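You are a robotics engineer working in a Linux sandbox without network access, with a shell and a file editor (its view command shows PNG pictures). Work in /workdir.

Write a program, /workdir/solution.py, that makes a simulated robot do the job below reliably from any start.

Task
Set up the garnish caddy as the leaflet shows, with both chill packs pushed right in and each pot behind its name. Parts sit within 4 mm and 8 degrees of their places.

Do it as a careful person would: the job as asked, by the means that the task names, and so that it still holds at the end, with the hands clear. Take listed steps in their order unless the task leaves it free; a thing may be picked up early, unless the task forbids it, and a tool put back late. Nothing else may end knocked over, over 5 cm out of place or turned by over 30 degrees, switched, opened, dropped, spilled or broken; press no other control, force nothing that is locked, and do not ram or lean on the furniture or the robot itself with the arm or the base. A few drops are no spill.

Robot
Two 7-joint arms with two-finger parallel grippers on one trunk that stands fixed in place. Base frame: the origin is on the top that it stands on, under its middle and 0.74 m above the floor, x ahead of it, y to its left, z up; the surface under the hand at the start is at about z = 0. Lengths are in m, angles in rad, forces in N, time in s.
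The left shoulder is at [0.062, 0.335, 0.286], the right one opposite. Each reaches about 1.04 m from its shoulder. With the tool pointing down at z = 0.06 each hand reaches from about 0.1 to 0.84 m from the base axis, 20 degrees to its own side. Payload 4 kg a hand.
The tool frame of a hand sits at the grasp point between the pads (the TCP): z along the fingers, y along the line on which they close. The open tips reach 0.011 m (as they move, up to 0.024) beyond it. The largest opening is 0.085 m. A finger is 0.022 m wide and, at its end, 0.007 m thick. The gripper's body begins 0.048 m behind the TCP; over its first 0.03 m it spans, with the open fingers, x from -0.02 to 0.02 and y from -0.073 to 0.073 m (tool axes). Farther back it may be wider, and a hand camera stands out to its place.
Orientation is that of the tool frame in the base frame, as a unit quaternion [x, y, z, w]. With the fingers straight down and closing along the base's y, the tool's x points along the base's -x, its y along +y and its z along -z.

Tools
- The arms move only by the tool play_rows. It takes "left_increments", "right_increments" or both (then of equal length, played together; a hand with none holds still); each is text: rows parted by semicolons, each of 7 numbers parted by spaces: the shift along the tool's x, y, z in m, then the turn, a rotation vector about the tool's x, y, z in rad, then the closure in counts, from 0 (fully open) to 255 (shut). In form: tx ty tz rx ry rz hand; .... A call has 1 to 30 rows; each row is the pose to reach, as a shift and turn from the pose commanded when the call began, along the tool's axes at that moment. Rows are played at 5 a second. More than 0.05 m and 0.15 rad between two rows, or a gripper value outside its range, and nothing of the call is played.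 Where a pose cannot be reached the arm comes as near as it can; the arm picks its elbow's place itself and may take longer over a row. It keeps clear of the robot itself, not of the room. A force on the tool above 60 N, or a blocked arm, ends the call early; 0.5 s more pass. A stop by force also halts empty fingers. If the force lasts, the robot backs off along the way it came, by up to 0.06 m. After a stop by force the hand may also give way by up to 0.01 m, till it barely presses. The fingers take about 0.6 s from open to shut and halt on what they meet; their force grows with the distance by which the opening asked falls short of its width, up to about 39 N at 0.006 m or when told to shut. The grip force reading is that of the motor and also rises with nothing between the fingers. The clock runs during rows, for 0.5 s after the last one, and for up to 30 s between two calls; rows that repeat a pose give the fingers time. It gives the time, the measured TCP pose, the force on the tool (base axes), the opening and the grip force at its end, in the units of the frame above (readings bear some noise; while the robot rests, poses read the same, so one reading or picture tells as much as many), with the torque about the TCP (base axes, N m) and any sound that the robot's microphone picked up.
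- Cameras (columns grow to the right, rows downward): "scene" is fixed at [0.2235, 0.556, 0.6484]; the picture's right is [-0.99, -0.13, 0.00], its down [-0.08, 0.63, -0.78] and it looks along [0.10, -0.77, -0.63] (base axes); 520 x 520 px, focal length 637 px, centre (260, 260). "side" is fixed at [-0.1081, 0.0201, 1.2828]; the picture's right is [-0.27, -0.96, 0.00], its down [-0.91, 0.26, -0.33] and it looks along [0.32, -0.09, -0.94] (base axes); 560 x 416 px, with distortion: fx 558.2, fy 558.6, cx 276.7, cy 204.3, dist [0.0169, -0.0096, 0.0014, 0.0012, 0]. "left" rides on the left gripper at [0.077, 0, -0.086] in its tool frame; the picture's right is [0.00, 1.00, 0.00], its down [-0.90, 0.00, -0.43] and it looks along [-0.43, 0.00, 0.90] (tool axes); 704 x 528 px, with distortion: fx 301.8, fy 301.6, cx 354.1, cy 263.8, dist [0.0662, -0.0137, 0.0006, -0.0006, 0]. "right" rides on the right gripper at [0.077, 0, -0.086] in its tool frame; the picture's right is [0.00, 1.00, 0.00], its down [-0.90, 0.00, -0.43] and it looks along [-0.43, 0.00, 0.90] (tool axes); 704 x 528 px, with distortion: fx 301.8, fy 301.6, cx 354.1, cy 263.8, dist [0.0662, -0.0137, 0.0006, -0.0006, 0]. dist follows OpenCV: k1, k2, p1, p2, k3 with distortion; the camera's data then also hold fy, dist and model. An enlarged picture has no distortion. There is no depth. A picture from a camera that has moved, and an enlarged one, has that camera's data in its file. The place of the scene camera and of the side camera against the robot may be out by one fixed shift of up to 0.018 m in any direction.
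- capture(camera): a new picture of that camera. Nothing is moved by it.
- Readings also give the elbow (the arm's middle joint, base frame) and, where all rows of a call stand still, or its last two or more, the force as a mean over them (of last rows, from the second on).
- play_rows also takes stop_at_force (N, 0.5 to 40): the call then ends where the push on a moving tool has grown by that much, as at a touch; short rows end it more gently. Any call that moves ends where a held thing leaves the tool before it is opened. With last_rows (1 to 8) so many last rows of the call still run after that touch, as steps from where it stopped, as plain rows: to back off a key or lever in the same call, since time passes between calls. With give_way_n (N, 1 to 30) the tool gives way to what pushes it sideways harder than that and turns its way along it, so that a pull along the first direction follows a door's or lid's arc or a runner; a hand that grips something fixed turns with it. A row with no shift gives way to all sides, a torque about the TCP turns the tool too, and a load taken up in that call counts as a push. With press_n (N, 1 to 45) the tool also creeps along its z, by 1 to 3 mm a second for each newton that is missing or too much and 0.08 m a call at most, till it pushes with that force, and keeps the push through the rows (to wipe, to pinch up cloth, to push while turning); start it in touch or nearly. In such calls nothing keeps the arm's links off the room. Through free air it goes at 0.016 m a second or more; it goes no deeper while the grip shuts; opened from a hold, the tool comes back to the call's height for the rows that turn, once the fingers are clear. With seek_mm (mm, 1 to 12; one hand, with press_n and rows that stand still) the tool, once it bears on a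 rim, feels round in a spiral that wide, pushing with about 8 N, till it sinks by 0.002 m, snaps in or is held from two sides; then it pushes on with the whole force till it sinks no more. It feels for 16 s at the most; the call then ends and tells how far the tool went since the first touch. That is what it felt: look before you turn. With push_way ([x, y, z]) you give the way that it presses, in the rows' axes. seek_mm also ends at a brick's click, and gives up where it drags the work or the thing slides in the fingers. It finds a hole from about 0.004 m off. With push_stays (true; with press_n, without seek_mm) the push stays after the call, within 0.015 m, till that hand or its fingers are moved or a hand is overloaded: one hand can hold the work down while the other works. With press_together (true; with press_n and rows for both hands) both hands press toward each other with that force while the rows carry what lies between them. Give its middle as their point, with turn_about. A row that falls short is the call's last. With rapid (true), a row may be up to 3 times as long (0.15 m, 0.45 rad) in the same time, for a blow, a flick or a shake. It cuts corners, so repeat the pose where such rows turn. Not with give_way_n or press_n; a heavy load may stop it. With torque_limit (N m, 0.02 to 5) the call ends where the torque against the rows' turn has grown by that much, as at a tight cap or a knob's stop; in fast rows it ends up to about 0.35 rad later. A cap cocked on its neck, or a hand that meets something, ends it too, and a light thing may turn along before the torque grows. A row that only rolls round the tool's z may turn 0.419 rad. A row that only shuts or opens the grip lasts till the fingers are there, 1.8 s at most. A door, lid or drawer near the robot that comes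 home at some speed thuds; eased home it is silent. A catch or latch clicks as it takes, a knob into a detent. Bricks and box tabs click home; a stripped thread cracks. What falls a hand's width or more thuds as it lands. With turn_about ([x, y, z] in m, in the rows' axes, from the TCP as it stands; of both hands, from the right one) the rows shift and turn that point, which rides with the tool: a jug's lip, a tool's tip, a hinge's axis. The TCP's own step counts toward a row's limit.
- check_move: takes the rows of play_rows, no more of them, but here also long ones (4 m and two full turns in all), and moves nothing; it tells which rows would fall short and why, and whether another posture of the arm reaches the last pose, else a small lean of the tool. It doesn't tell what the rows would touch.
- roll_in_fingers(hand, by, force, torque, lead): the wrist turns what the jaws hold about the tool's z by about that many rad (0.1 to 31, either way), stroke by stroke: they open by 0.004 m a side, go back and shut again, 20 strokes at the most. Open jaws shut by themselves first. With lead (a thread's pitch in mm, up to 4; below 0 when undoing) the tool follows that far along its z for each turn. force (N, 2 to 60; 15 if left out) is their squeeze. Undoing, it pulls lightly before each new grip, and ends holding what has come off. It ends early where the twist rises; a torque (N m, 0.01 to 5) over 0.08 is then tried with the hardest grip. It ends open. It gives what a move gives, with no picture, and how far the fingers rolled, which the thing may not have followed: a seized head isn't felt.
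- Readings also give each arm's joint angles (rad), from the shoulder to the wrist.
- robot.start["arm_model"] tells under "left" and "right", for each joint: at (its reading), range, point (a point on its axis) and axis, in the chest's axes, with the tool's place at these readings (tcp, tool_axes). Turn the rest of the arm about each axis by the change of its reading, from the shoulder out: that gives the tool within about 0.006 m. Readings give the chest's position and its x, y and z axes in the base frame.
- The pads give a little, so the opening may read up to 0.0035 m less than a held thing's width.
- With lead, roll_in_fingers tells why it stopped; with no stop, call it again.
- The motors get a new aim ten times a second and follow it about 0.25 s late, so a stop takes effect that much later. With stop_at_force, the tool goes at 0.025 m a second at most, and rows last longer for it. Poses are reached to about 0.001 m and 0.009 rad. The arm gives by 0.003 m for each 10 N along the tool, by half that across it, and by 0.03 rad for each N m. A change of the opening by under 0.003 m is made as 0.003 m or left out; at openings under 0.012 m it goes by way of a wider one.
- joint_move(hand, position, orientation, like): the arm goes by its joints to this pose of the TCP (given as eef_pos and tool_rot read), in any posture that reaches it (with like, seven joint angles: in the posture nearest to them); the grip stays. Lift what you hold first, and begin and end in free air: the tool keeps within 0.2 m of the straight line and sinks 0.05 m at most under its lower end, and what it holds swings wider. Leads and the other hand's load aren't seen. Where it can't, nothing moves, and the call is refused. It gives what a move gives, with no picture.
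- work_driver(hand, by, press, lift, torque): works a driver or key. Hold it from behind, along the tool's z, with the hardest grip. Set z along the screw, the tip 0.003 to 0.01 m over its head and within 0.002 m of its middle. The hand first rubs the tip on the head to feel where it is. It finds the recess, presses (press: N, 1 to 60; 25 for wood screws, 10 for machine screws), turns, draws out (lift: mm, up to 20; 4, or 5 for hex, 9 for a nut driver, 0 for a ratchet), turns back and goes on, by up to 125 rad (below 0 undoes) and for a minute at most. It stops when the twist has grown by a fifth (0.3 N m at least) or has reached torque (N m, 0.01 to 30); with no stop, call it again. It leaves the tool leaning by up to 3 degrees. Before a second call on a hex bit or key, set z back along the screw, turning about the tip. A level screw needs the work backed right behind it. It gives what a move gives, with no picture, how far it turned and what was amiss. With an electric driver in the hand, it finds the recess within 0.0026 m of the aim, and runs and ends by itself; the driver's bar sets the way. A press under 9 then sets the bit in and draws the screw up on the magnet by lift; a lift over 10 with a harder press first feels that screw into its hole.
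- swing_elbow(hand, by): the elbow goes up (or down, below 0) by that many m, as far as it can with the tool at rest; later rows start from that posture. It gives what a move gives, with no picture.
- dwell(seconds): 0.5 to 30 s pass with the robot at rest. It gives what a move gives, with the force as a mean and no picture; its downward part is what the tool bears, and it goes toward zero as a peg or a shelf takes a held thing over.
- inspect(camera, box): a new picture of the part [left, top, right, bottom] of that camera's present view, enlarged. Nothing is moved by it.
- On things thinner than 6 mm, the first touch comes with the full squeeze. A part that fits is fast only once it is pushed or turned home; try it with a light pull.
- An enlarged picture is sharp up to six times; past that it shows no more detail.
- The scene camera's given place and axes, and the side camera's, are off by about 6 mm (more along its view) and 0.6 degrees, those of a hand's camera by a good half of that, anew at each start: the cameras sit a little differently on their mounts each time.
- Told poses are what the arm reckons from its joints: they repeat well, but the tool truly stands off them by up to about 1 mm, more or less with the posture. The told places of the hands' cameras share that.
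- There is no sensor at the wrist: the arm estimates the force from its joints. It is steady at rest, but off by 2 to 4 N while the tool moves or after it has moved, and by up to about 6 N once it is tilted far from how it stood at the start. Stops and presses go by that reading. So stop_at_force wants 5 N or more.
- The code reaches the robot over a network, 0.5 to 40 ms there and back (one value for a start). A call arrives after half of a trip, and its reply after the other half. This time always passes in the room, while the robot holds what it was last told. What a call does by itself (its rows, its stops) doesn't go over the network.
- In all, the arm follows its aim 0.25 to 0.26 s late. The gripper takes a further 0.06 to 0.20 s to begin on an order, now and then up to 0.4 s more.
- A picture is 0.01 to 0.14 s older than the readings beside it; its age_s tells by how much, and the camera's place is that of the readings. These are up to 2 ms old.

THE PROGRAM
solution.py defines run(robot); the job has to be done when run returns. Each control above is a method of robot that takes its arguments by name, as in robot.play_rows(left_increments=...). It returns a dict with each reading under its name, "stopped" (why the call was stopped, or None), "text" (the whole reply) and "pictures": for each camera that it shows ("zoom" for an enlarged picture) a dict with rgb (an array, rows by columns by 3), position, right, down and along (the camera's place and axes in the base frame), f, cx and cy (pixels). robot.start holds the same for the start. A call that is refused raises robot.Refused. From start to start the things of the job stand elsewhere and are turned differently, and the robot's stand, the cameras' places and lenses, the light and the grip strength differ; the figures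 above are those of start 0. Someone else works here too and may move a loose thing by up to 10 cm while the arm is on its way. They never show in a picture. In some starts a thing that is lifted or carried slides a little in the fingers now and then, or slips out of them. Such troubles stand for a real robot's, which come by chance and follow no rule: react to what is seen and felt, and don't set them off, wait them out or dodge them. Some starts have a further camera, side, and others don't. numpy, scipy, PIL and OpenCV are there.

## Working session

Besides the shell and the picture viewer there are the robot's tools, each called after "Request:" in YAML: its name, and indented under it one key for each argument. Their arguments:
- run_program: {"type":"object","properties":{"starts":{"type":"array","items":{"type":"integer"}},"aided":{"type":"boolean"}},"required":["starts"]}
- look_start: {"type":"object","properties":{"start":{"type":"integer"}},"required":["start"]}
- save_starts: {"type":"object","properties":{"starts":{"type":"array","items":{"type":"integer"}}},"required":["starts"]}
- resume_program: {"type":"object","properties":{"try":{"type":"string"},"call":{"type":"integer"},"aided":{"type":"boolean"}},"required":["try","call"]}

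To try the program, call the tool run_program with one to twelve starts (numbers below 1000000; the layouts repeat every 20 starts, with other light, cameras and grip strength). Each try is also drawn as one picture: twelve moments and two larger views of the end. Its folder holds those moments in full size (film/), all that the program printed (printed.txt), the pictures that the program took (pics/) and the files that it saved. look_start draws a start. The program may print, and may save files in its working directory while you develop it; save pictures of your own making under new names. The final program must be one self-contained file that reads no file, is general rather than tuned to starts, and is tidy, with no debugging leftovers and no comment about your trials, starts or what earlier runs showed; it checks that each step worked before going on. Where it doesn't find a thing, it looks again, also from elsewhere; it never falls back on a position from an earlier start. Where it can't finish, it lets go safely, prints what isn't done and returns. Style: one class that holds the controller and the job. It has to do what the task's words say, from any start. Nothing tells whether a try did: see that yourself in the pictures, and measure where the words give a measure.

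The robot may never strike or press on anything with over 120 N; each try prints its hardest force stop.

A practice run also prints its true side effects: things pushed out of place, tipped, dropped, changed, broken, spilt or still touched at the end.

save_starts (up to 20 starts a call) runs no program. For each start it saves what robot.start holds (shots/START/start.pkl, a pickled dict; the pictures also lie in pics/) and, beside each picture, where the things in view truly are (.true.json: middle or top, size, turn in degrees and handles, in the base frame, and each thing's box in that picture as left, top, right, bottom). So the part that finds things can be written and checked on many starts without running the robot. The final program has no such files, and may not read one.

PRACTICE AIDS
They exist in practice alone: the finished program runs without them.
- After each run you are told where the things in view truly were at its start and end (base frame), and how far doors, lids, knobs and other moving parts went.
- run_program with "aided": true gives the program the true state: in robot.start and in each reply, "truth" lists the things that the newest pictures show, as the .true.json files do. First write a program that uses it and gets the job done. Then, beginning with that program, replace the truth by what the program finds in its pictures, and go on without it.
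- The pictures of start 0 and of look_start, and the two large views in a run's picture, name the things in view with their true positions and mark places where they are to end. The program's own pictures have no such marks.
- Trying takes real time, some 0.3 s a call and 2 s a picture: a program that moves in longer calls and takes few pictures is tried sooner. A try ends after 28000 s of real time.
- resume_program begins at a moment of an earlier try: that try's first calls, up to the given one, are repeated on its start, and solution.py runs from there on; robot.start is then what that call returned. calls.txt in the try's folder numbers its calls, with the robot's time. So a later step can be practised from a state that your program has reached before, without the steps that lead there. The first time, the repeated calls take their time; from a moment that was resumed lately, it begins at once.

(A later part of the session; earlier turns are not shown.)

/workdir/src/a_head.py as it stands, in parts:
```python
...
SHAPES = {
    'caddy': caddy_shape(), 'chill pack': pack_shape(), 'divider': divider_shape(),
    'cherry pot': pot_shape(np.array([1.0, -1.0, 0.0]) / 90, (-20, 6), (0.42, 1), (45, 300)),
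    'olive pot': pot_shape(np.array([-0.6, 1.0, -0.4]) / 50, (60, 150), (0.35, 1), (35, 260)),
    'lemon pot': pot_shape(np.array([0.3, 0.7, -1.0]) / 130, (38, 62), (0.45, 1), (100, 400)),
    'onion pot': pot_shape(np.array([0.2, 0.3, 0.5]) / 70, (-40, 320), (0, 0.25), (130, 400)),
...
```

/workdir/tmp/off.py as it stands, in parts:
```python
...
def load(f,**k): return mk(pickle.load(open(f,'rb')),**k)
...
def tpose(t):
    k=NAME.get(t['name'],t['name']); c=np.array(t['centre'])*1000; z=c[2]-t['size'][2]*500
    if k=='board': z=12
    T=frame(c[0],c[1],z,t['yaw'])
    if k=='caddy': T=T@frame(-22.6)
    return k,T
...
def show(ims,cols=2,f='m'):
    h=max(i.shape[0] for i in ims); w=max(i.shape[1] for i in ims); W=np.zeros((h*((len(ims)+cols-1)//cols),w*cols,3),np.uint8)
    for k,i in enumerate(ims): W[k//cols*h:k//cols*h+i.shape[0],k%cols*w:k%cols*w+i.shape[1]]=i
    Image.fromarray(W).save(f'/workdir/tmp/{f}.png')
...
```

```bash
                        + 12 * abs(pick.roll - roll) + 14 * abs(place.roll - pick.roll)
                        - (0 if liked is None else 50 * place.tool[:3, 0] @ liked))
                plans.append(Record(hand=hand, pick=pick.tool, cost=cost,
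                                    turn=place.turn @ inv(pick.turn)))
        return min(plans, key=lambda plan: plan.cost, default=None)

    def free_spots(self, thing):
        """Upright poses on the bare board that are out of the way, the best first."""
        if thing.kind == 'divider':
            slots = [self.block.pose @ slot for slot in BLOCK_SLOTS]
            return [pose for pose in slots if not self.is_taken(thing, pose)]
        base = thing.shape.skin[thing.shape.skin[:, 2] == 0][::3] + UP * 5
        solids = [(other.pose, other.shape.boxes) for other in self.obstacles(thing)]
        solids += [(self.caddy.pose @ frame(seat.place[0, 3]), LANE)
                   for seat in self.seats[:2] if not seat.thing]
        places = grid(np.arange(-270, 271, 15), np.arange(-135, 136, 15), [0])
        spots = []
        for yaw in {round(yaw_of(thing.pose)), round(yaw_of(self.board))}:
            points = apply(self.board, places)[:, None] + apply(frame(yaw=yaw), base)
            gaps = -gap_to(points * [1, 1, 0], self.board, np.array([box(300, 170, -99, 99)])).max(1)
            inside = gaps > 14
            gaps[inside] += 10
            for pose, boxes in solids:
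                gaps[inside] = np.minimum(gaps[inside], gap_to(points[inside], pose, boxes).min(1))
            for place, gap in zip(apply(self.board, places[inside]), gaps[inside]):
                if gap > 8:
                    cost = norm(place[:2] - thing.pose[:2, 3]) + 10 * max(0, 28 - gap)
                    spots.append((cost, frame(*place, yaw)))
        return [pose for _, pose in sorted(spots, key=lambda spot: spot[0])[:40]]

    def carrying_height(self, end):
        """The tool's height at which the hand and its load clear what is on the way to a pose."""
        thing, start = self.held.thing, self.tool()
        points = np.vstack([apply(self.held.grip, thing.shape.skin[::2]),
                            hand_skin(thing.shape.width)[::6]])
        poses = [start] + self.path(start, end, 15)
        swept = np.vstack([apply(shifted(pose, -UP * pose[2, 3]), points) for pose in poses])
        height = BOARD_TOP + 15 - swept[:, 2].min()
        for other in self.obstacles(thing):
            top = apply(other.pose, other.shape.skin)[:, 2].max()
            level = swept * [1, 1, 0] + UP * (top - 2)
            local = np.abs(apply(inv(other.pose), level) - other.shape.middle) - other.shape.half
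            if (close := norm(np.maximum(local, 0), axis=1) < 15).any():
                height = max(height, top + 12 - swept[close, 2].min())
        return height

    # ------------------------------------------------------------ handling

    def pick(self, thing, goal, liked=None):
        """Take a thing so that it can be brought to goal(), looking again on the way down."""
        shape, view = thing.shape, None
        for _ in range(6):
            plan = self.plan(thing, goal(), liked)
            if plan is None:
                raise RuntimeError(f'there is no room to take the {thing.kind}')
            shift, turn = difference(self.over(plan.pick), self.tool())
            if view and plan.hand == self.hand and norm(shift) < 6 and norm(turn) < 8:
                break
            self.take_hand(plan.hand)
            self.rise(TRAVEL_HEIGHT - 10)
            self.set_opening(shape.width + 12)
            self.travel(self.over(plan.pick))
            view = self.look()
            if not any(other is thing for other in view.seen):
                thing.lost = True
                raise RuntimeError(f'the {thing.kind} is not where it was')
        else:
            raise RuntimeError(f'the {thing.kind} does not stay in one place')
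        top = apply(thing.pose, shape.skin)[:, 2].max()
        self.glide(shifted(plan.pick, UP * (max(top, 62) + 36 - plan.pick[2, 3])), 25)
        if self.feel(plan.pick, 5) and self.tool()[2, 3] > plan.pick[2, 3] + 2:
            raise RuntimeError(f'the fingers met something over the {thing.kind}')
        self.settle(plan.pick)
        found = self.refit(thing, [self.picture()], 3)
        if found.support < 0.5 or norm(found.pose[:2, 3] - thing.pose[:2, 3]) > 4:
            raise RuntimeError(f'the {thing.kind} is not between the fingers')
        self.work_fingers(0)
        if abs(self.opening() - shape.width) > min(3.0, 0.5 * shape.width):
            raise RuntimeError(f'the fingers did not close on the {thing.kind}')
        across = self.tool()[:3, 1]
        thing.pose = shifted(found.pose, across * (across @ (
            self.tool()[:3, 3] - apply(found.pose, (inv(thing.pose) @ plan.pick)[:3, 3]))))
        views = self.close_views(thing)
        found = self.refit(thing, views, 2.5)
        if thing.seat:
            thing.seat.thing = thing.seat = None
        thing.pose, thing.holder = found.pose, None
        grip = inv(self.tool()) @ thing.pose
        self.held = Record(thing=thing, grip=grip, turn=plan.turn, seen=grip, slide=0.0)
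        self.held.seen = self.see_in_hand(views, 1.5)

    def close_views(self, thing):
        return [self.picture(), self.picture(apply(thing.pose, thing.shape.skin))]

    def see_in_hand(self, views, reach):
        """The held thing's pose in the tool's frame as its edges give it."""
        thing, tool = self.held.thing, self.tool()
        shape, blockers = thing.shape, self.blockers(thing)
        spread = np.array([5, 0.5, 5, 0.3, 15, 4 if thing.kind == 'hood' else 0.5])
        pose = tool @ self.held.seen
        found = fit(views, shape, pose, blockers, spread, reach, tool[:3, :3])
        if found.support < 0.8:
            pivot = frame(z=tip_reach(shape.width) - 10)
            poses = [tool @ pivot @ frame(yaw=yaw, pitch=pitch) @ inv(pivot) @ self.held.seen
                     for pitch in range(-30, 31, 3)
                     for yaw in (range(-12, 13, 2) if thing.kind == 'hood' else [0])]
            shifts = grid(np.arange(-8, 9, 2), [0], np.arange(-4, 13, 2)) @ tool[:3, :3].T
            for _, pose in scan(views[0], shape, poses, shifts, blockers, 1.4)[:3]:
                other = fit(views, shape, pose, blockers, spread, 3, tool[:3, :3])
                if other.support > found.support + 0.05:
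                    found = other
        if found.support < 0.5:
            raise RuntimeError(f'the {thing.kind} is not seen well in the fingers')
        return inv(tool) @ found.pose

    def check_grip(self):
        """See whether the held thing has slid in the fingers, and where the caddy is now."""
        held, thing = self.held, self.held.thing
        views = self.close_views(thing)
        seen = self.see_in_hand(views, 4)
        skin = thing.shape.skin
        held.slide = norm(apply(seen, skin) - apply(held.seen, skin), axis=1).max()
        if held.slide > 0.6:
            held.grip, held.seen = seen @ inv(held.seen) @ held.grip, seen
            thing.pose = self.tool() @ held.grip
        return views

    def check_caddy(self, views):
        found = self.refit(self.caddy, views, 3)
        if found.support > 0.7:
            self.relocate(self.caddy, found.pose)
        elif not self.update(self.caddy, views[0]):
            raise RuntimeError('the caddy is not where it was')

    def tool_for(self, pose):
        """The tool's pose that puts the held thing at a pose."""
        return pose @ self.held.turn @ inv(self.held.grip)

    def carry_over(self, end):
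        """Lift the load clear and bring it over the tool pose end."""
        height = max(self.carrying_height(end), end[2, 3] + 10)
        tool = self.tool()
        if height > tool[2, 3]:
            self.glide(shifted(tool, UP * (height - tool[2, 3])), 12)
        self.glide(shifted(end, UP * (height - end[2, 3])), 25, rest=2)

    def is_feasible(self, tool):
        thing = self.held.thing
        return (posture(self.arms[self.hand], tool) is not None
                and self.room(self.hand, tool, thing, hand_skin(thing.shape.width + 6)) > 0.5)

    def release(self, pose, holder=None):
        thing, self.held = self.held.thing, None
        thing.pose, thing.level, thing.holder = pose, pose[2, 3], holder
        self.work_fingers(thing.shape.width + 8)
        self.rise(self.over(self.tool())[2, 3])

    def put_down(self, pose):
        """Set the held thing on the board, or a divider into its block."""
        thing = self.held.thing
        self.carry_over(self.tool_for(pose))
        self.check_grip()
        end = self.tool_for(pose)
        if not self.is_feasible(end):
            raise RuntimeError(f'the {thing.kind} cannot be set down as it is held')
        self.glide(shifted(end, UP * (self.tool()[2, 3] - end[2, 3])), 10)
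        if not self.feel(shifted(end, UP * 4), 5):
            self.feel(shifted(end, -UP), 1.5)
        if self.tool()[2, 3] > end[2, 3] + 8:
            raise RuntimeError(f'something is under the {thing.kind}')
        self.release(pose, self.block if thing.kind == 'divider' else None)

    def put_away(self):
        """Set the held thing down at a free spot."""
        thing, turn = self.held.thing, self.held.turn
        for pose in self.free_spots(thing):
            ends = [(pose @ turn @ inv(self.held.grip), turn) for turn in thing.shape.turns]
            ends.sort(key=lambda end: norm(difference(end[0], self.tool())[1]))
            for end, self.held.turn in ends[:4]:
                if self.is_feasible(end):
                    return self.put_down(pose)
        raise RuntimeError(f'there is no spot for the {thing.kind}')

    def set_aside(self, thing):
        for pose in self.free_spots(thing):
            if self.plan(thing, pose):
                self.pick(thing, lambda: pose)
                return self.put_down(pose)
        raise RuntimeError(f'the {thing.kind} cannot be set aside')

    # ------------------------------------------------------------ the steps

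    def sits_in(self, thing, seat, views):
        """Whether the views show a thing in a seat; if not, notes where it is if that is near."""
        goal = self.caddy.pose @ seat.place
        turn = min(thing.shape.turns, key=lambda t: norm(difference(goal @ t, thing.pose)[1]))
        goal = goal @ turn
        found = fit(views, thing.shape, goal, self.blockers(thing), np.array([3, 3, 2, 2, 2, 3]), 4)
        shift, turn = difference(found.pose, goal)
        if found.support > 0.5 and norm(shift[:2]) < 2.5 and abs(shift[2]) < 2.5 and norm(turn) < 5:
            thing.pose, thing.level = found.pose, goal[2, 3]
            thing.lost, thing.holder, thing.seat, seat.thing = False, self.caddy, seat, thing
            return True
        thing.seat = seat.thing = None
        return False

    def confirm(self, thing, seat):
        thing.seat = seat
        views = [self.look(), self.picture(apply(thing.pose, thing.shape.skin))]
        if not self.sits_in(thing, seat, views):
            raise RuntimeError(f'the {thing.kind} is not seen in its place')

    def lower_into(self, thing, seat):
        def goal():
            return self.caddy.pose @ seat.place

        liked = {'pick cup': -1, 'divider': 0, 'hood': 0}.get(thing.kind, 1)
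        self.pick(thing, goal, liked * self.caddy.pose[:3, 0])
        self.carry_over(self.tool_for(goal()))
        height = self.tool()[2, 3] - self.tool_for(goal())[2, 3]
        for nudge in NUDGES:
            for _ in range(4):
                self.check_caddy(self.check_grip())
                end = self.tool_for(goal() @ frame(*nudge))
                if not self.is_feasible(end):
                    raise RuntimeError(f'the {thing.kind} cannot be put in as it is held')
                shift, turn = difference(shifted(end, UP * height), self.tool())
                if norm(shift[:2]) < 2.5 and norm(turn) < 1.5:
                    break
                self.carry_over(shifted(end, UP * (height - 10)))
            entry = shifted(end, UP * (seat.depth + 2))
            if not self.feel(entry, 4):
                self.settle(entry)
                self.feel(shifted(end, -UP * 1.5))
            if self.tool()[2, 3] - end[2, 3] < (3 if thing.kind == 'hood' else 9):
                self.release(goal() @ self.held.turn, self.caddy)
                return self.confirm(thing, seat)
            self.glide(shifted(self.tool(), UP * (end[2, 3] + height - self.tool()[2, 3])), 6, 2)
        raise RuntimeError(f'the {thing.kind} does not go in')

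    def clear_lane(self, pack, seat):
        for thing in self.obstacles(pack):
            lane = self.caddy.pose @ frame(seat.place[0, 3])
            if (hasattr(thing.shape, 'grip') and not thing.seat
                    and gap_to(apply(thing.pose, thing.shape.skin), lane, LANE).min() < 3):
                self.set_aside(thing)

    def slide_in(self, pack, seat):
        def goal(y=PACK_HOME, z=BAY_FLOOR):
            return self.caddy.pose @ frame(seat.place[0, 3], y, z)

        def offset():
            return inv(goal(0, 0)) @ pack.pose

        self.clear_lane(pack, seat)
        if (abs(offset()[0, 3]) > 5 or abs(yaw_of(offset())) > 5
                or not PACK_STAGED - 8 < offset()[1, 3] < 0):
            self.pick(pack, lambda: goal(PACK_STAGED, 0))
            self.put_down(goal(PACK_STAGED, 0))
        self.pick(pack, goal)
        start = offset()[1, 3]
        inside = start > PACK_AT_MOUTH + 2
        height = BAY_FLOOR + 0.7 if inside else offset()[2, 3] + BAY_FLOOR + 0.85
        self.glide(shifted(self.tool(), UP * (height - offset()[2, 3])), 3)
        for change in (0, 0.7, -0.6, 1.3):
            self.glide(self.tool_for(goal(start, height + change)), 3, rest=2)
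            self.check_caddy(self.check_grip())
            self.settle(self.tool_for(goal(start, height + change)))
            for y in (PACK_AT_MOUTH + 12, PACK_HOME - 20, PACK_HOME + 0.5):
                if y > start and self.feel(self.tool_for(goal(y, height + change))):
                    break
            if offset()[1, 3] > PACK_HOME - 2:
                self.release(goal(), self.caddy)
                return self.confirm(pack, seat)
            start = max(start, offset()[1, 3] - 6)
        raise RuntimeError('the chill pack does not go in')

    def fill(self, seat):
        if seat.place is None:
            self.read_names()
        loose = [thing for thing in self.things
                 if thing.kind == seat.kind and not thing.seat and not thing.lost]
        if not loose:
            raise RuntimeError(f'the {seat.kind} is not to be seen')
        goal = self.caddy.pose @ seat.place
        thing = min(loose, key=lambda thing: norm(thing.pose[:2, 3] - goal[:2, 3]))
        (self.slide_in if seat.kind == 'chill pack' else self.lower_into)(thing, seat)

    def free_hand(self):
        """Set down what is held and raise the hand."""
        for _ in range(3):
            try:
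                if self.held:
                    self.put_away()
                self.work_fingers(max(self.opening() + 8, 20))
                return self.rise()
            except (RuntimeError, self.robot.Refused):
                continue

    def get_ready(self):
        for hand in ('right', 'left'):
            park = PARKS[hand]
            self.now = self.robot.joint_move(
                hand=hand, position=(park[:3, 3] / 1000).tolist(),
                orientation=Rotation.from_matrix(park[:3, :3]).as_quat().tolist(),
                like=posture(self.arms[hand], park).tolist())

    def run(self):
        self.get_ready()
        unsure, trouble = True, None
        while seat := next((seat for seat in self.seats if not seat.thing), None):
            if seat.tries == 7:
                break
            seat.tries += 1
            try:
                self.take_hand(self.hand)
                if unsure or any(thing.lost for thing in self.things):
                    self.survey()
                unsure = False
                self.fill(seat)
            except (RuntimeError, self.robot.Refused) as error:
                unsure, trouble = True, error
                self.free_hand()
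        self.travel(PARKS[self.hand])
        if undone := [seat.kind for seat in self.seats if not seat.thing]:
            print(f'Not done: {", ".join(undone)} ({trouble}).')
        else:
            print('The garnish caddy is set up.')


def run(robot):
    CaddyJob(robot).run()
E
python3 - <<'E'
s=open('/workdir/src/a_head.py').read()
s=s.replace("'middle': (low + high) / 2, 'radius'","'middle': (low + high) / 2, 'half': (high - low) / 2,\n                     'radius'")
s=s.replace("""                results.append(found)
    return sorted(results, key=lambda found: -found.merit)""","""                found.level, found.holder = poses[0][2, 3], None
                results.append(found)
    return sorted(results, key=lambda found: -found.merit)""")
open('/workdir/src/a_head.py','w').write(s)
E
cat > c_dev.py <<'E'


# ======================= DEV ONLY
import pickle, time, traceback, functools
np.set_printoptions(suppress=True, precision=2, linewidth=200)
_log = open('log.txt', 'w')
_S = Record(call=0, depth=0, states={}, job=None, truth=None, t0=time.time())
def _pp(T): return None if T is None else np.r_[T[:3, 3], Rotation.from_matrix(T[:3, :3]).as_euler('ZYX', degrees=True)].round(2)
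def _P(*a): print(f'[{_S.call} {_S.job.now["t"]:.0f}s]' + ' ' * _S.depth, *a, file=_log, flush=True)
class _Robot:
    def __init__(s, r): s.r = r; s.start = r.start; s.Refused = r.Refused
    def __getattr__(s, n):
        f = getattr(s.r, n)
        def g(**k):
            try: x = f(**k)
            except s.Refused as e: _P('REFUSED', n, e); raise
            _S.call += 1; _S.truth = x.get('truth')
            if n in ('play_rows', 'joint_move'):
                h = _S.job.hand; ex = [l for l in x['text'].split('\n') if 'heard' in l or 'short' in l]
                if ex or x['stopped']: _P('  CALL', (x['stopped'] or '')[:90], ex, 'F', x[h + '_ft_force'], 'at', x[h + '_eef_pos'])
                q = x[h + '_joint angles']
                if abs(q[2]) > .7 or x['right_elbow'][1] < -.42: _P('  ELBOW', h, q, x[h + '_elbow'])
            return x
        return g
def _wrap(name, show=None):
    f = getattr(CaddyJob, name)
    def g(s, *a, **k):
        _P('>', name, s.hand, *[x.kind for x in a[:1] if hasattr(x, 'kind')]); _S.depth += 1
        try: r = f(s, *a, **k)
        except Exception as e:
            if not getattr(e, 'told', 0): _P('!! ', name, repr(e)); e.told = 1
            raise
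        finally: _S.depth -= 1
        if show: _P('<', name, *show(s, r, *a))
        return r
    setattr(CaddyJob, name, g)
def _after(name, show):
    f = getattr(CaddyJob, name)
    def g(s, *a, **k):
        r = f(s, *a, **k); x = show(s, r, *a)
        if x: _P(name, *x)
        return r
    setattr(CaddyJob, name, g)
_fit = fit
def fit(views, shape, *a, **k):
    r = _fit(views, shape, *a, **k); _S.fit = r; return r
_sm = solve_mount
def solve_mount(x):
    r = _sm(x); _P('mount', _pp(r[0]), 'caddy', _pp(r[1]), 'misfit', r[2]); return r
def _pic(s, v, *a):
    _S.states[_S.call] = dict(hand=s.hand, view={k: x for k, x in vars(v).items() if k != 'rgb'}, board=s.board, truth=_S.truth, zoom=bool(a),
        things=[(t.kind, t.pose, t.lost, t.level, bool(t.seat)) for t in s.things], held=s.held and (s.things.index(s.held.thing) if 0 else [t is s.held.thing for t in s.things].index(True), s.held.grip, s.held.seen))
_after('picture', _pic)
_up = CaddyJob.update
def _update(s, t, v):
    p0, l0 = t.pose, t.lost; r = _up(s, t, v)
    if t.lost != l0 or (r and p0 is not None and norm(p0[:2, 3] - t.pose[:2, 3]) > 2.5): _P('  upd', t.kind, 'LOST' if t.lost else _pp(t.pose)[:4], 'was', None if p0 is None else _pp(p0)[:4])
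    return r
CaddyJob.update = _update
_sup = lambda: f'sup {_S.fit.support:.2f}/{_S.fit.share:.2f}'
for n in ('fill', 'survey', 'set_aside', 'put_away', 'put_down', 'free_hand', 'calibrate'): _wrap(n)
_wrap('pick', lambda s, r, *a: (s.hand, 'grip', _pp(s.held.grip), 'seen', _pp(s.held.seen), _sup(), 'w', round(s.opening(), 1)))
_after('find_board', lambda s, r: (_pp(s.board), _pp(s.caddy.pose)))
_after('read_names', lambda s, r: [[x.place[0, 3] for x in s.seats[5:9]]])
_after('check_grip', lambda s, r: (f'slide {s.held.slide:.2f}', _pp(s.held.grip), _sup()))
_after('check_caddy', lambda s, r, *a: (_pp(s.caddy.pose)[:4], _sup()))
_after('sits_in', lambda s, r, t, seat, v: (t.kind, r, _pp(inv(s.caddy.pose @ seat.place) @ _S.fit.pose), _sup()))
_after('feel', lambda s, r, e, *a: r and ('touch, short', difference(e, s.tool())[0].round(1).tolist()))
def run(robot):
    j = _S.job = CaddyJob(_Robot(robot))
    try: j.run()
    except Exception: traceback.print_exc(); _P(traceback.format_exc())
    finally: pickle.dump(_S.states, open('states.pkl', 'wb')); _P('END real', round(time.time() - _S.t0))
E
cat > /workdir/mk.sh <<'E'
#!/bin/bash
cd /workdir/src; if [ "$1" = final ]; then cat a_head.py b_job.py > ../solution.py; else cat a_head.py b_job.py c_dev.py $1 > ../solution.py; fi
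python3 -m py_compile ../solution.py && wc -l ../solution.py
E
chmod +x /workdir/mk.sh; /workdir/mk.sh; cd /workdir/tmp; python3 t3.py; python3 -m pyflakes ../solution.py 2>&1 | head
```

```text
1321 ../solution.py
hood [(array([466.71, -85.07,  12.05,  92.06]), np.float64(0.79)), (array([466.7 , -85.07,  12.05,  92.06]), np.float64(0.79)), (array([237.65, 100.49,  12.  , 161.07]), np.float64(0.32))]
block [(array([449.91, 125.97,  11.99,  89.88]), np.float64(0.77)), (array([449.92, 125.97,  11.99,  89.88]), np.float64(0.77)), (array([369.4 , -46.85,  12.  , 179.76]), np.float64(0.28))]
caddy [(array([359.43, -94.92,  11.97, -89.86]), np.float64(0.9)), (array([359.43, -94.93,  11.95,  90.14]), np.float64(0.77))]
v07 hood [466.99 -85.27  12.68 -87.9   -0.     0.  ] 0.9298245614035088 1.0
v08 hood [466.44 -86.17  12.55 -88.05  -0.     0.  ] 1.0 0.6265060240963856
v07z0 hood [466.89 -85.16  12.53 -89.53  -0.     0.  ] 0.9375 0.27906976744186046
v07z1 hood [467.08 -84.42  12.76 -88.02   0.     0.  ] 0.8625 0.46511627906976744
v06z0 pick cup [ 249.34 -161.35   12.2   166.      0.      0.  ] 0.7708333333333334 1.0
v10z0 chill pack [ 392.37 -334.4    10.87  -85.83   -0.     -0.  ] 1.0 1.0
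python3.13: No module named pyflakes
```

Request:
run_program:
  starts: [0]
  aided: true

```text
start 0: the program ran to its end; ended at 645 s after 401 calls; force stops 0; side effects: none; picture: runs/011_start0/film.png
truly, at the start (base frame, m): chill pack middle [0.275, -0.332, 0.02], turned -94.0 degrees; chill pack middle [0.393, -0.334, 0.02], turned -86.0 degrees; divider middle [0.415, 0.125, 0.039], turned 0.0 degrees; divider middle [0.45, 0.125, 0.039], turned 0.0 degrees; divider middle [0.485, 0.125, 0.039], turned 0.0 degrees; cherry pot middle [0.335, 0.145, 0.037], turned -80.0 degrees; olive pot middle [0.257, 0.042, 0.037], turned -56.0 degrees; lemon pot middle [0.243, 0.145, 0.037], turned -85.0 degrees; onion pot middle [0.33, 0.067, 0.037], turned -98.0 degrees; clear hood middle [0.467, -0.085, 0.042], turned -88.0 degrees; pick cup middle [0.25, -0.161, 0.046], turned 166.0 degrees; caddy leaflet middle [0.625, -0.105, 0.133], turned -90.0 degrees; garnish caddy middle [0.36, -0.118, 0.04], turned -90.0 degrees; grey prep board middle [0.355, -0.105, 0.006], turned -90.0 degrees; divider block middle [0.45, 0.125, 0.022], turned -90.0 degrees
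truly, at the end (base frame, m): chill pack middle [0.346, -0.04, 0.026], turned -90.0 degrees; chill pack middle [0.346, -0.15, 0.026], turned -90.0 degrees; divider middle [0.359, -0.148, 0.062], turned -90.0 degrees; divider middle [0.357, -0.095, 0.073], turned -90.0 degrees; divider middle [0.491, 0.126, 0.039], turned 1.0 degrees; cherry pot middle [0.335, 0.145, 0.037], turned -80.0 degrees; olive pot middle [0.253, 0.072, 0.037], turned -90.0 degrees; lemon pot middle [0.243, 0.145, 0.037], turned -85.0 degrees; onion pot middle [0.33, 0.067, 0.037], turned -98.0 degrees; clear hood middle [0.467, -0.085, 0.042], turned -88.0 degrees; pick cup middle [0.219, -0.228, 0.046], turned 164.0 degrees; caddy leaflet middle [0.625, -0.105, 0.133], turned -90.0 degrees; garnish caddy middle [0.36, -0.118, 0.04], turned -90.0 degrees; grey prep board middle [0.355, -0.105, 0.006], turned -90.0 degrees; divider block middle [0.455, 0.125, 0.022], turned -89.0 degrees
Traceback (most recent call last):
  File "solution.py", line 1319, in run
    try: j.run()
         ~~~~~^^
  File "solution.py", line 1240, in run
    self.travel(PARKS[self.hand])
    ~~~~~~~~~~~^^^^^^^^^^^^^^^^^^
  File "solution.py", line 659, in travel
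    self.glide(end, rest=2)
    ~~~~~~~~~~^^^^^^^^^^^^^
  File "solution.py", line 634, in glide
    if self.play(chunk, **options):
       ~~~~~~~~~^^^^^^^^^^^^^^^^^^
  File "solution.py", line 611, in play
    raise RuntimeError(stopped)
RuntimeError: stopped in row 11 (right hand): the arm was blocked (upper arm on something outside); the commanded pose is now the measured one
```

```bash
cd /workdir; cut -c1-190 runs/011_start0/log.txt | head -150; tail -3 runs/011_start0/log.txt
```

```text
[2 6s] > calibrate left
[4 10s]  find_board [ 355.99 -109.65   12.    -90.23    0.      0.  ] [361.19 -99.35  11.25 -90.14   0.02   0.32]
[14 26s]  mount [ 3.4   2.1   0.25 -0.41  0.15  0.11] caddy [362.4  -95.81  12.   -89.84   0.     0.  ] misfit [0.28 0.26 0.21 0.51 0.31]
[14 26s] > survey left
[17 35s]    upd block [452.79 125.9   12.    90.12] was None
[17 35s]    upd cherry pot [336.61 145.46  11.99   9.88] was None
[17 35s]    upd olive pot [258.51  42.34  11.99  34.53] was None
[17 35s]    upd lemon pot [243.78 146.71  11.99   5.57] was None
[17 35s]    upd onion pot [332.04  67.98  11.99  82.41] was None
[17 35s]    upd chill pack [ 277.44 -333.55   11.99  -93.91] was None
[17 35s]    upd chill pack [ 397.09 -334.86   11.99  -85.89] was None
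[17 35s]    upd pick cup [ 252.11 -161.87   12.01    0.  ] was None
[17 35s]    upd hood [468.9  -84.98  12.02  92.14] was None
[17 35s]    upd divider [415.32 124.84  17.   179.72] was None
[17 35s]    upd divider [450.19 125.13  17.   179.55] was None
[24 53s]    upd divider [ 452.43  124.31   17.   -179.92] was [449.95 123.9   17.01 179.66]
[24 53s]    upd divider [ 487.44  124.59   17.01 -179.98] was None
[24 53s] > fill left chill pack
[24 53s]  > set_aside left pick cup
[24 53s]   > pick left pick cup
[26 56s]      upd lemon pot [244.91 141.97  11.99   7.71] was [244.47 144.94  11.99   7.56]
[35 66s]   < pick left grip [   0.21    0.19   52.62  -33.28   -0.   -180.  ] seen [   0.02    0.17   51.67  -33.3    -1.12 -179.29] sup 0.68/1.00 w 29.9
[35 66s]   > put_down left
[39 69s]    check_grip slide 0.80 [  0.15  -0.4   52.92 -33.29   0.01 179.88] sup 0.70/1.00
[44 76s]  > pick left chill pack
[45 80s]   > calibrate right
[57 102s]    mount [ 0.07  0.53 -4.55  0.32 -0.15 -0.12] caddy [359.4  -95.37  12.   -90.22   0.     0.  ] misfit [0.19 0.06 0.4  0.09 0.32]
[59 106s]     upd chill pack [ 273.42 -332.25   11.91  -94.32] was [ 277.76 -334.18   12.    -93.84]
[59 106s]     upd chill pack [ 392.68 -334.4    11.67  -86.19] was [ 396.66 -336.06   11.96  -85.85]
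[65 115s]   !!  pick RuntimeError('the chill pack is not between the fingers')
[65 115s] > free_hand right
[67 119s] > survey right
[70 126s]    upd lemon pot [242.88 147.13  12.     5.25] was [244.91 141.97  11.99   7.71]
[70 126s]    upd chill pack [ 452.69 -314.2    11.98  -86.23] was [ 392.68 -334.4    11.67  -86.19]
[70 126s]    upd pick cup [ 217.06 -228.06   12.01    1.98] was [ 220.51 -229.1    12.      2.  ]
[70 126s]    upd hood [466.14 -85.99  12.03  91.79] was [470.1  -85.67  12.1   92.17]
[70 126s]    upd divider LOST was [485.4  124.12  16.99 179.45]
[75 138s]    upd pick cup LOST was [ 217.06 -228.06   12.01    1.98]
[77 142s]    upd divider [485.74 124.45  17.02 179.72] was [485.61 124.82  17.02 179.62]
[79 146s]    upd divider LOST was [485.22 123.69  16.97 179.71]
[82 154s]    upd pick cup [ 218.64 -227.87   12.01   11.73] was [ 217.06 -228.06   12.01    1.98]
[82 154s] > fill right chill pack
[82 154s]  > pick right chill pack
[83 154s]     ELBOW right [0.632, 0.363, 0.763, 2.023, -0.314, 0.874, 0.375] [0.1881, -0.245, 0.6781]
[93 170s]  < pick right grip [  35.02    0.78   26.83   89.91    0.01 -179.66] seen [  34.99    0.78   26.95   89.92   -0.   -179.52] sup 0.97/0.94 w 23.9
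[93 170s]  > put_down right
[95 172s]     ELBOW right [1.36, 0.284, 0.721, 2.398, -0.374, 0.559, -0.349] [0.093, -0.2121, 0.6878]
[97 175s]   check_grip slide 0.63 [  35.57    0.73   26.7    89.96    0.03 -179.55] sup 0.98/0.94
[98 175s]     ELBOW right [1.367, 0.288, 0.723, 2.396, -0.361, 0.562, -0.356] [0.0921, -0.2099, 0.688]
[102 182s]     ELBOW right [1.524, 0.113, 0.831, 2.309, -0.133, 0.764, -0.609] [0.0699, -0.278, 0.7032]
[102 185s]  > pick right chill pack
[103 185s]     ELBOW right [1.524, 0.11, 0.831, 2.313, -0.122, 0.756, -0.609] [0.07, -0.2799, 0.7039]
[104 186s]     upd chill pack [ 273.56 -334.02   11.88  -94.18] was [ 276.1  -332.8    11.98  -94.23]
[105 186s]     ELBOW right [1.358, 0.333, 0.723, 2.419, -0.449, 0.515, -0.274] [0.097, -0.1929, 0.682]
[113 197s]  < pick right grip [  34.57    0.42   27.06   89.53   -0.11 -179.88] seen [  34.56    0.42   27.2    89.54   -0.16 -179.62] sup 0.96/0.94 w 23.9
[117 199s]  check_grip slide 0.34 [  34.57    0.42   27.06   89.53   -0.11 -179.88] sup 0.96/0.94
[117 199s]  check_caddy [359.52 -95.98  12.13 -90.21] sup 0.97/0.16
[125 213s]    ELBOW right [1.288, 0.255, 0.813, 2.168, -0.257, 0.819, -0.328] [0.0979, -0.2256, 0.6922]
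[127 215s]  sits_in chill pack True [ 0.47  0.56 -0.75  0.07 -0.04  0.46] sup 1.00/0.20
[127 215s] > survey right
[133 229s]    ELBOW right [1.225, 0.286, 0.785, 1.934, -0.25, 1.016, 1.121] [0.108, -0.2169, 0.688]
[134 233s]    ELBOW right [1.36, 0.237, 1.278, 2.089, -0.269, 1.0, 0.058] [0.0921, -0.2291, 0.6929]
[135 236s]    upd pick cup LOST was [ 217.43 -227.93   12.01   12.67]
[136 236s]    ELBOW right [1.515, 0.339, 1.227, 1.681, -0.321, 1.351, -0.246] [0.0781, -0.1851, 0.681]
[137 240s]    upd divider [485.91 125.02  17.03 179.57] was [485.87 124.91  17.03 179.77]
[138 240s]    ELBOW right [1.754, 0.836, 1.477, 1.637, -0.846, 1.461, -1.768] [0.013, -0.017, 0.563]
[139 244s]    upd divider LOST was [485.58 124.02  16.97 179.46]
[140 244s]    ELBOW right [1.651, 0.318, 1.232, 2.023, -0.342, 1.047, -0.141] [0.0591, -0.193, 0.6838]
[141 249s]    ELBOW right [1.311, -0.017, 1.089, 2.21, 0.023, 0.937, 1.332] [0.0679, -0.3341, 0.707]
[142 253s]    upd pick cup [ 218.7  -228.54   12.01   -0.33] was [ 217.43 -227.93   12.01   12.67]
[142 253s] > fill right chill pack
[142 253s]  > set_aside right olive pot
[142 253s]   > pick right olive pot
[143 253s]      ELBOW right [1.751, 0.576, 1.0, 1.834, -0.555, 1.042, 0.061] [0.026, -0.0989, 0.636]
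[145 258s]      ELBOW right [1.677, 0.679, 0.901, 1.922, -0.695, 0.883, 0.176] [0.0389, -0.063, 0.6101]
[146 260s]      ELBOW right [1.632, 0.731, 0.833, 1.948, -0.759, 0.806, 0.227] [0.0501, -0.0451, 0.5959]
[147 262s]      ELBOW right [1.637, 0.738, 0.834, 1.943, -0.752, 0.812, 0.216] [0.0481, -0.0441, 0.5938]
[148 263s]      ELBOW right [1.628, 0.733, 0.829, 1.948, -0.761, 0.803, 0.229] [0.0508, -0.0449, 0.595]
[149 264s]      ELBOW right [1.639, 0.735, 0.836, 1.943, -0.75, 0.813, 0.213] [0.0479, -0.044, 0.595]
[151 265s]      ELBOW right [1.639, 0.735, 0.836, 1.943, -0.749, 0.812, 0.213] [0.048, -0.0451, 0.5948]
[153 266s]   < pick right grip [  -0.25   -0.15   54.2    -0.1     0.1  -179.67] seen [  -0.27   -0.15   54.41   -0.11    0.42 -179.68] sup 0.69/1.00 w 48.1
[153 266s]   > put_down right
[154 266s]      ELBOW right [1.66, 0.695, 0.869, 1.927, -0.698, 0.857, 0.175] [0.0429, -0.0571, 0.6058]
[155 268s]      ELBOW right [1.751, 0.801, 1.009, 1.841, -0.813, 0.984, -0.384] [0.0131, -0.0281, 0.575]
[157 270s]    check_grip slide 0.67 [  -0.      0.35   54.26    0.06    0.09 -179.66] sup 0.75/0.93
[158 270s]      ELBOW right [1.751, 0.801, 1.009, 1.841, -0.813, 0.984, -0.384] [0.0131, -0.0281, 0.575]
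[159 270s]      ELBOW right [1.737, 0.838, 1.0, 1.85, -0.862, 0.974, -0.342] [0.016, -0.017, 0.5631]
[160 272s]      ELBOW right [1.74, 0.845, 0.993, 1.855, -0.871, 0.958, -0.34] [0.0139, -0.015, 0.5609]
[161 273s]      ELBOW right [1.74, 0.846, 0.991, 1.857, -0.873, 0.955, -0.339] [0.0151, -0.014, 0.5611]
[162 275s]      ELBOW right [1.822, 0.693, 1.133, 1.751, -0.679, 1.159, -0.482] [0.0011, -0.0629, 0.6059]
[162 277s]  > pick right chill pack
[165 286s]     upd chill pack [ 277.59 -333.71   11.74  -93.84] was [ 273.39 -333.59   11.99  -93.87]
[176 300s]  < pick left grip [  33.62    0.13   26.59   89.48   -0.12 -180.  ] seen [  33.61    0.12   26.66   89.47   -0.06 -179.92] sup 0.91/0.92 w 23.9
[176 300s]  > put_down left
[180 305s]   check_grip slide 0.38 [  33.62    0.13   26.59   89.48   -0.12 -180.  ] sup 0.93/0.93
[185 315s]  > pick left chill pack
[187 316s]     upd olive pot [255.1   70.21  11.92 -89.17] was [251.73  70.78  12.   -90.  ]
[187 316s]     upd lemon pot [245.37 143.46  11.98   6.72] was [242.84 144.72  11.88   4.78]
[196 327s]  < pick left grip [ 34.22   0.2   26.56  89.6   -0.23 179.89] seen [  34.24    0.19   26.7    89.6    -0.21 -179.82] sup 0.92/0.93 w 23.9
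[200 330s]  check_grip slide 0.57 [ 34.22   0.2   26.56  89.6   -0.23 179.89] sup 0.92/0.93
[200 330s]  check_caddy [362.32 -95.57  11.99 -89.89] sup 0.80/0.08
[209 346s]    upd divider [ 417.17  124.4    17.   -179.63] was [414.67 124.44  17.   179.67]
[210 346s]  sits_in chill pack True [-0.29  0.36 -0.63  0.07  0.01  0.39] sup 1.00/0.20
[210 346s] > survey left
[213 354s]    upd block [452.9  125.63  12.    89.97] was [450.52 124.67  11.97  89.77]
[213 354s]    upd hood [469.58 -85.14  12.02  92.19] was [467.01 -85.27  12.09  91.8 ]
[213 354s]    upd divider [416.14 124.64  17.   179.81] was [ 419.54  125.25   17.03 -179.42]
[220 369s]    upd pick cup LOST was [ 221.61 -228.76   12.01   -1.45]
[220 369s]    upd divider [487.72 124.15  16.99 179.95] was [487.88 124.11  16.99 179.91]
[225 382s]    upd pick cup [ 221.81 -228.34   12.01   12.68] was [ 221.61 -228.76   12.01   -1.45]
[225 382s] > fill left divider
[225 382s]  > pick left divider
[236 395s]  < pick left grip [  -0.85    1.49   47.22  -90.02   -0.   -180.  ] seen [ -0.16   1.49  47.35 -89.99  -0.   179.23] sup 0.87/0.66 w 2.9
[240 401s]  check_grip slide 4.85 [   1.94    0.72   44.33  -90.38   -0.11 -179.13] sup 0.41/0.64
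[240 401s]  check_caddy [362.23 -95.69  11.81 -89.99] sup 0.86/0.88
[243 402s]  check_grip slide 1.76 [   3.1     0.83   43.33  -90.35   -0.1  -179.76] sup 0.48/0.77
[243 402s]  check_caddy [362.27 -95.78  11.82 -89.99] sup 0.85/0.89
[248 406s]    CALL stopped in row 16 (left hand): the force on the tool changed by as much as was asked; the  [] F [2.1, -0.3, 2.0] at [0.36, -0.1492, 0.0873]
[248 410s]  feel touch, short [-1.0, 0.6, -5.7]
[252 414s]  sits_in divider True [ -0.11   0.3   -0.34 179.75  -0.04  -1.4 ] sup 0.93/1.00
[252 414s] > fill left divider
[252 414s]  > pick left divider
[254 418s]     upd olive pot [256.55  71.8   11.96 -89.03] was [256.66  69.16  11.97 -89.96]
[263 427s]  < pick left grip [  0.27   1.98  47.92 -89.66  -0.08 179.59] seen [  1.34   1.99  47.62 -89.63  -0.08 178.62] sup 0.75/0.50 w 2.9
[267 432s]  check_grip slide 5.87 [  4.34   0.83  44.04 -90.19  -0.26 179.45] sup 0.41/0.69
[267 432s]  check_caddy [362.49 -95.77  11.94 -90.03] sup 0.81/0.86
[270 434s]  check_grip slide 4.16 [  7.78   1.03  44.63 -90.25  -0.24 176.12] sup 0.35/0.62
[270 434s]  check_caddy [362.36 -95.82  11.62 -90.05] sup 0.82/0.86
[274 436s]  check_grip slide 3.14 [  8.28   0.73  42.06 -90.26  -0.28 176.82] sup 0.56/0.75
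[274 436s]  check_caddy [362.37 -95.69  11.84 -90.05] sup 0.82/0.86
[279 440s]    CALL stopped in row 6 (left hand): the force on the tool changed by as much as was asked; the c [] F [0.3, 2.0, 2.1] at [0.3567, -0.0954, 0.109]
[279 442s]  feel touch, short [-0.3, 0.3, -28.2]
[282 444s]  check_grip slide 2.18 [  9.56   1.22  42.94 -90.19  -0.21 175.24] sup 0.46/0.66
[282 444s]  check_caddy [362.29 -95.93  11.95 -90.02] sup 0.80/0.86
[287 448s]    CALL stopped in row 6 (left hand): the force on the tool changed by as much as was asked; the c [] F [0.3, 0.9, 0.3] at [0.3563, -0.0948, 0.1082]
[287 450s]  feel touch, short [0.0, -0.0, -26.2]
[290 451s]  check_grip slide 1.95 [ 10.6    1.12  41.65 -90.22  -0.23 174.48] sup 0.00/0.00
[290 451s]  check_caddy [362.13 -96.02  11.82 -90.01] sup 0.81/0.87
[295 456s]    CALL stopped in row 6 (left hand): the force on the tool changed by as much as was asked; the c [] F [0.6, 0.6, 0.7] at [0.3564, -0.0958, 0.1079]
[295 458s]  feel touch, short [-0.3, 0.1, -27.1]
[298 459s]  check_grip slide 0.44 [ 10.6    1.12  41.65 -90.22  -0.23 174.48] sup 0.00/0.00
[298 459s]  check_caddy [362.28 -95.81  11.74 -90.  ] sup 0.84/0.84
[303 463s]    CALL stopped in row 6 (left hand): the force on the tool changed by as much as was asked; the c [] F [0.5, -2.8, 0.2] at [0.3549, -0.0942, 0.1082]
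[303 465s]  feel touch, short [0.3, 0.1, -27.5]
[306 467s]  check_grip slide 2.01 [ 10.64   0.97  40.24 -90.21  -0.25 175.33] sup 0.00/0.00
[306 467s]  check_caddy [362.33 -95.6   11.85 -90.03] sup 0.82/0.87
[311 471s]    CALL stopped in row 5 (left hand): the force on the tool changed by as much as was asked; the c [] F [0.8, 1.1, 1.1] at [0.3552, -0.0956, 0.1084]
[311 473s]  feel touch, short [-0.7, 0.2, -29.1]
[314 474s]  check_grip slide 1.75 [ 12.01   1.08  40.56 -90.22  -0.24 173.93] sup 0.33/0.69
[314 474s]  check_caddy [362.27 -95.67  11.93 -90.03] sup 0.84/0.84
RuntimeError: stopped in row 11 (right hand): the arm was blocked (upper arm on something outside); the commanded pose is now the measured one

[401 645s] END real 1215
```

```bash
cd /workdir; grep -n "ELBOW\|blocked\|!!" runs/011_start0/log.txt | tail -12 | cut -c1-200; grep "SNAP.*_shut" runs/008_start0/log.txt | sed 's/el \[.*//' | cut -c1-130
cat > tmp/st.py <<'E'
from off import *
import glob
def states(run): return pickle.load(open(f'/workdir/runs/{run}/states.pkl','rb'))
def view(run,S,c):
    s=S[c]; f=glob.glob(f'/workdir/runs/{run}/pics/{c:03d}_*.png')[0]; raw=np.array(Image.open(f).convert('RGB'))
    v=Record(**s['view']); v.raw=raw; v.rgb=cv2.GaussianBlur(raw.astype(np.float32),(0,0),.6)*np.float32(100/v.white); v.s=s; return v
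def truth(s):
    T=s['truth']; return [tpose(t)+(t['tilt'],) for t in (T['things'] if isinstance(T,dict) else T)] if T else []
def blk(s,but=None): return [(T,SHAPES[k].boxes) for i,(k,T,l,_,_) in enumerate(s['things']) if i!=but and not l and SHAPES[k].opaque]
def half(im): return cv2.resize(im,None,fx=.5,fy=.5,interpolation=cv2.INTER_AREA)
E
cat > tmp/t4.py <<'E'
from st import *
r='011_start0'; S=states(r); print([(c,'z' if s['zoom'] else '') for c,s in S.items() if 225<c<270])
ims=[]
for c in (236,240,263,267,35,153):
    v=view(r,S,c); ims.append(v.raw); print(c,v.raw.shape,v.focus)
show(ims,3)
E
cd tmp; python3 t4.py
```

```text
252:[397 636s]   !!  put_away RuntimeError('there is no spot for the divider')
254:[397 636s]   !!  put_away RuntimeError('there is no spot for the divider')
256:[397 636s]   !!  put_away RuntimeError('there is no spot for the divider')
258:[398 636s]    ELBOW right [2.745, -0.707, 1.318, 1.792, 0.681, 1.559, 1.63] [0.312, -0.4249, 0.61]
260:[400 638s]    ELBOW right [3.061, -0.766, 1.614, 1.716, 0.775, 1.433, 1.58] [0.347, -0.3409, 0.5929]
261:[400 642s]  !!  survey RuntimeError('the arm fell short')
264:[400 642s]   !!  put_away RuntimeError('there is no spot for the divider')
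266:[400 642s]   !!  put_away RuntimeError('there is no spot for the divider')
268:[400 642s]   !!  put_away RuntimeError('there is no spot for the divider')
269:[401 642s]   CALL stopped in row 11 (right hand): the arm was blocked (upper arm on something outside); the  [] F [0.7, -0.5, -0.7] at [0.4523, -0.2557, 0.3213]
270:[401 642s]   ELBOW right [2.365, -0.585, 1.611, 1.593, 0.585, 1.525, 1.269] [0.23, -0.48, 0.6402]
286:RuntimeError: stopped in row 11 (right hand): the arm was blocked (upper arm on something outside); the commanded pose is now the measured one
SNAP cupA_shut t 15.0 [0.25, -0.161, 0.046] 166.0 0 in tool [-0.1  0.3 12.4] 
SNAP pack0_shut t 37.8 [0.393, -0.334, 0.02] -86.0 0 in tool [34.7 -0.7 17.5] 
SNAP pack1_shut t 72.3 [0.275, -0.332, 0.02] -93.0 0 in tool [35.  -0.1 16.8] 
SNAP div0_shut t 104.5 [0.414, 0.125, 0.039] 0.0 0 in tool [-0.4  0.9 28.1] 
SNAP div1_shut t 130.4 [0.449, 0.125, 0.039] 0.0 0 in tool [-0.2  1.  28.5] 
SNAP div2_shut t 156.8 [0.484, 0.125, 0.039] 0.0 0 in tool [-0.4  0.3 28.2] 
SNAP cherry_shut t 180.9 [0.335, 0.146, 0.037] -80.0 0 in tool [ 0.1 -0.5 29.3] 
SNAP olive_shut t 207.4 [0.257, 0.042, 0.037] -56.0 0 in tool [-0.5 -0.3 28.6] 
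SNAP lemon_shut t 233.2 [0.243, 0.145, 0.037] -85.0 0 in tool [-0.3  0.4 29. ] 
SNAP onion_shut t 258.9 [0.33, 0.068, 0.037] -98.0 0 in tool [-1.2  0.3 29.5] 
SNAP cup_shut t 288.0 [0.47, -0.265, 0.046] 166.0 1 in tool [ 0.8 -0.4 19.8] 
SNAP hood_shut t 312.1 [0.467, -0.085, 0.041] -88.0 0 in tool [-0.2 -0.2 37.1] 
[(227, ''), (233, ''), (235, ''), (236, 'z'), (239, ''), (240, 'z'), (242, ''), (243, 'z'), (251, ''), (252, 'z'), (254, ''), (260, ''), (262, ''), (263, 'z'), (266, ''), (267, 'z'), (269, '')]Traceback (most recent call last):
  File "/workdir/tmp/t4.py", line 5, in <module>
    v=view(r,S,c); ims.append(v.raw); print(c,v.raw.shape,v.focus)
  File "/workdir/tmp/st.py", line 5, in view
    s=S[c]; f=glob.glob(f'/workdir/runs/{run}/pics/{c:03d}_*.png')[0]; raw=np.array(Image.open(f).convert('RGB'))
              ~~~~~~~~~~~~~~~~~~~~~~~~~~~~~~~~~~~~~~~~~~~~~~~~~~~~^^^
IndexError: list index out of range
```

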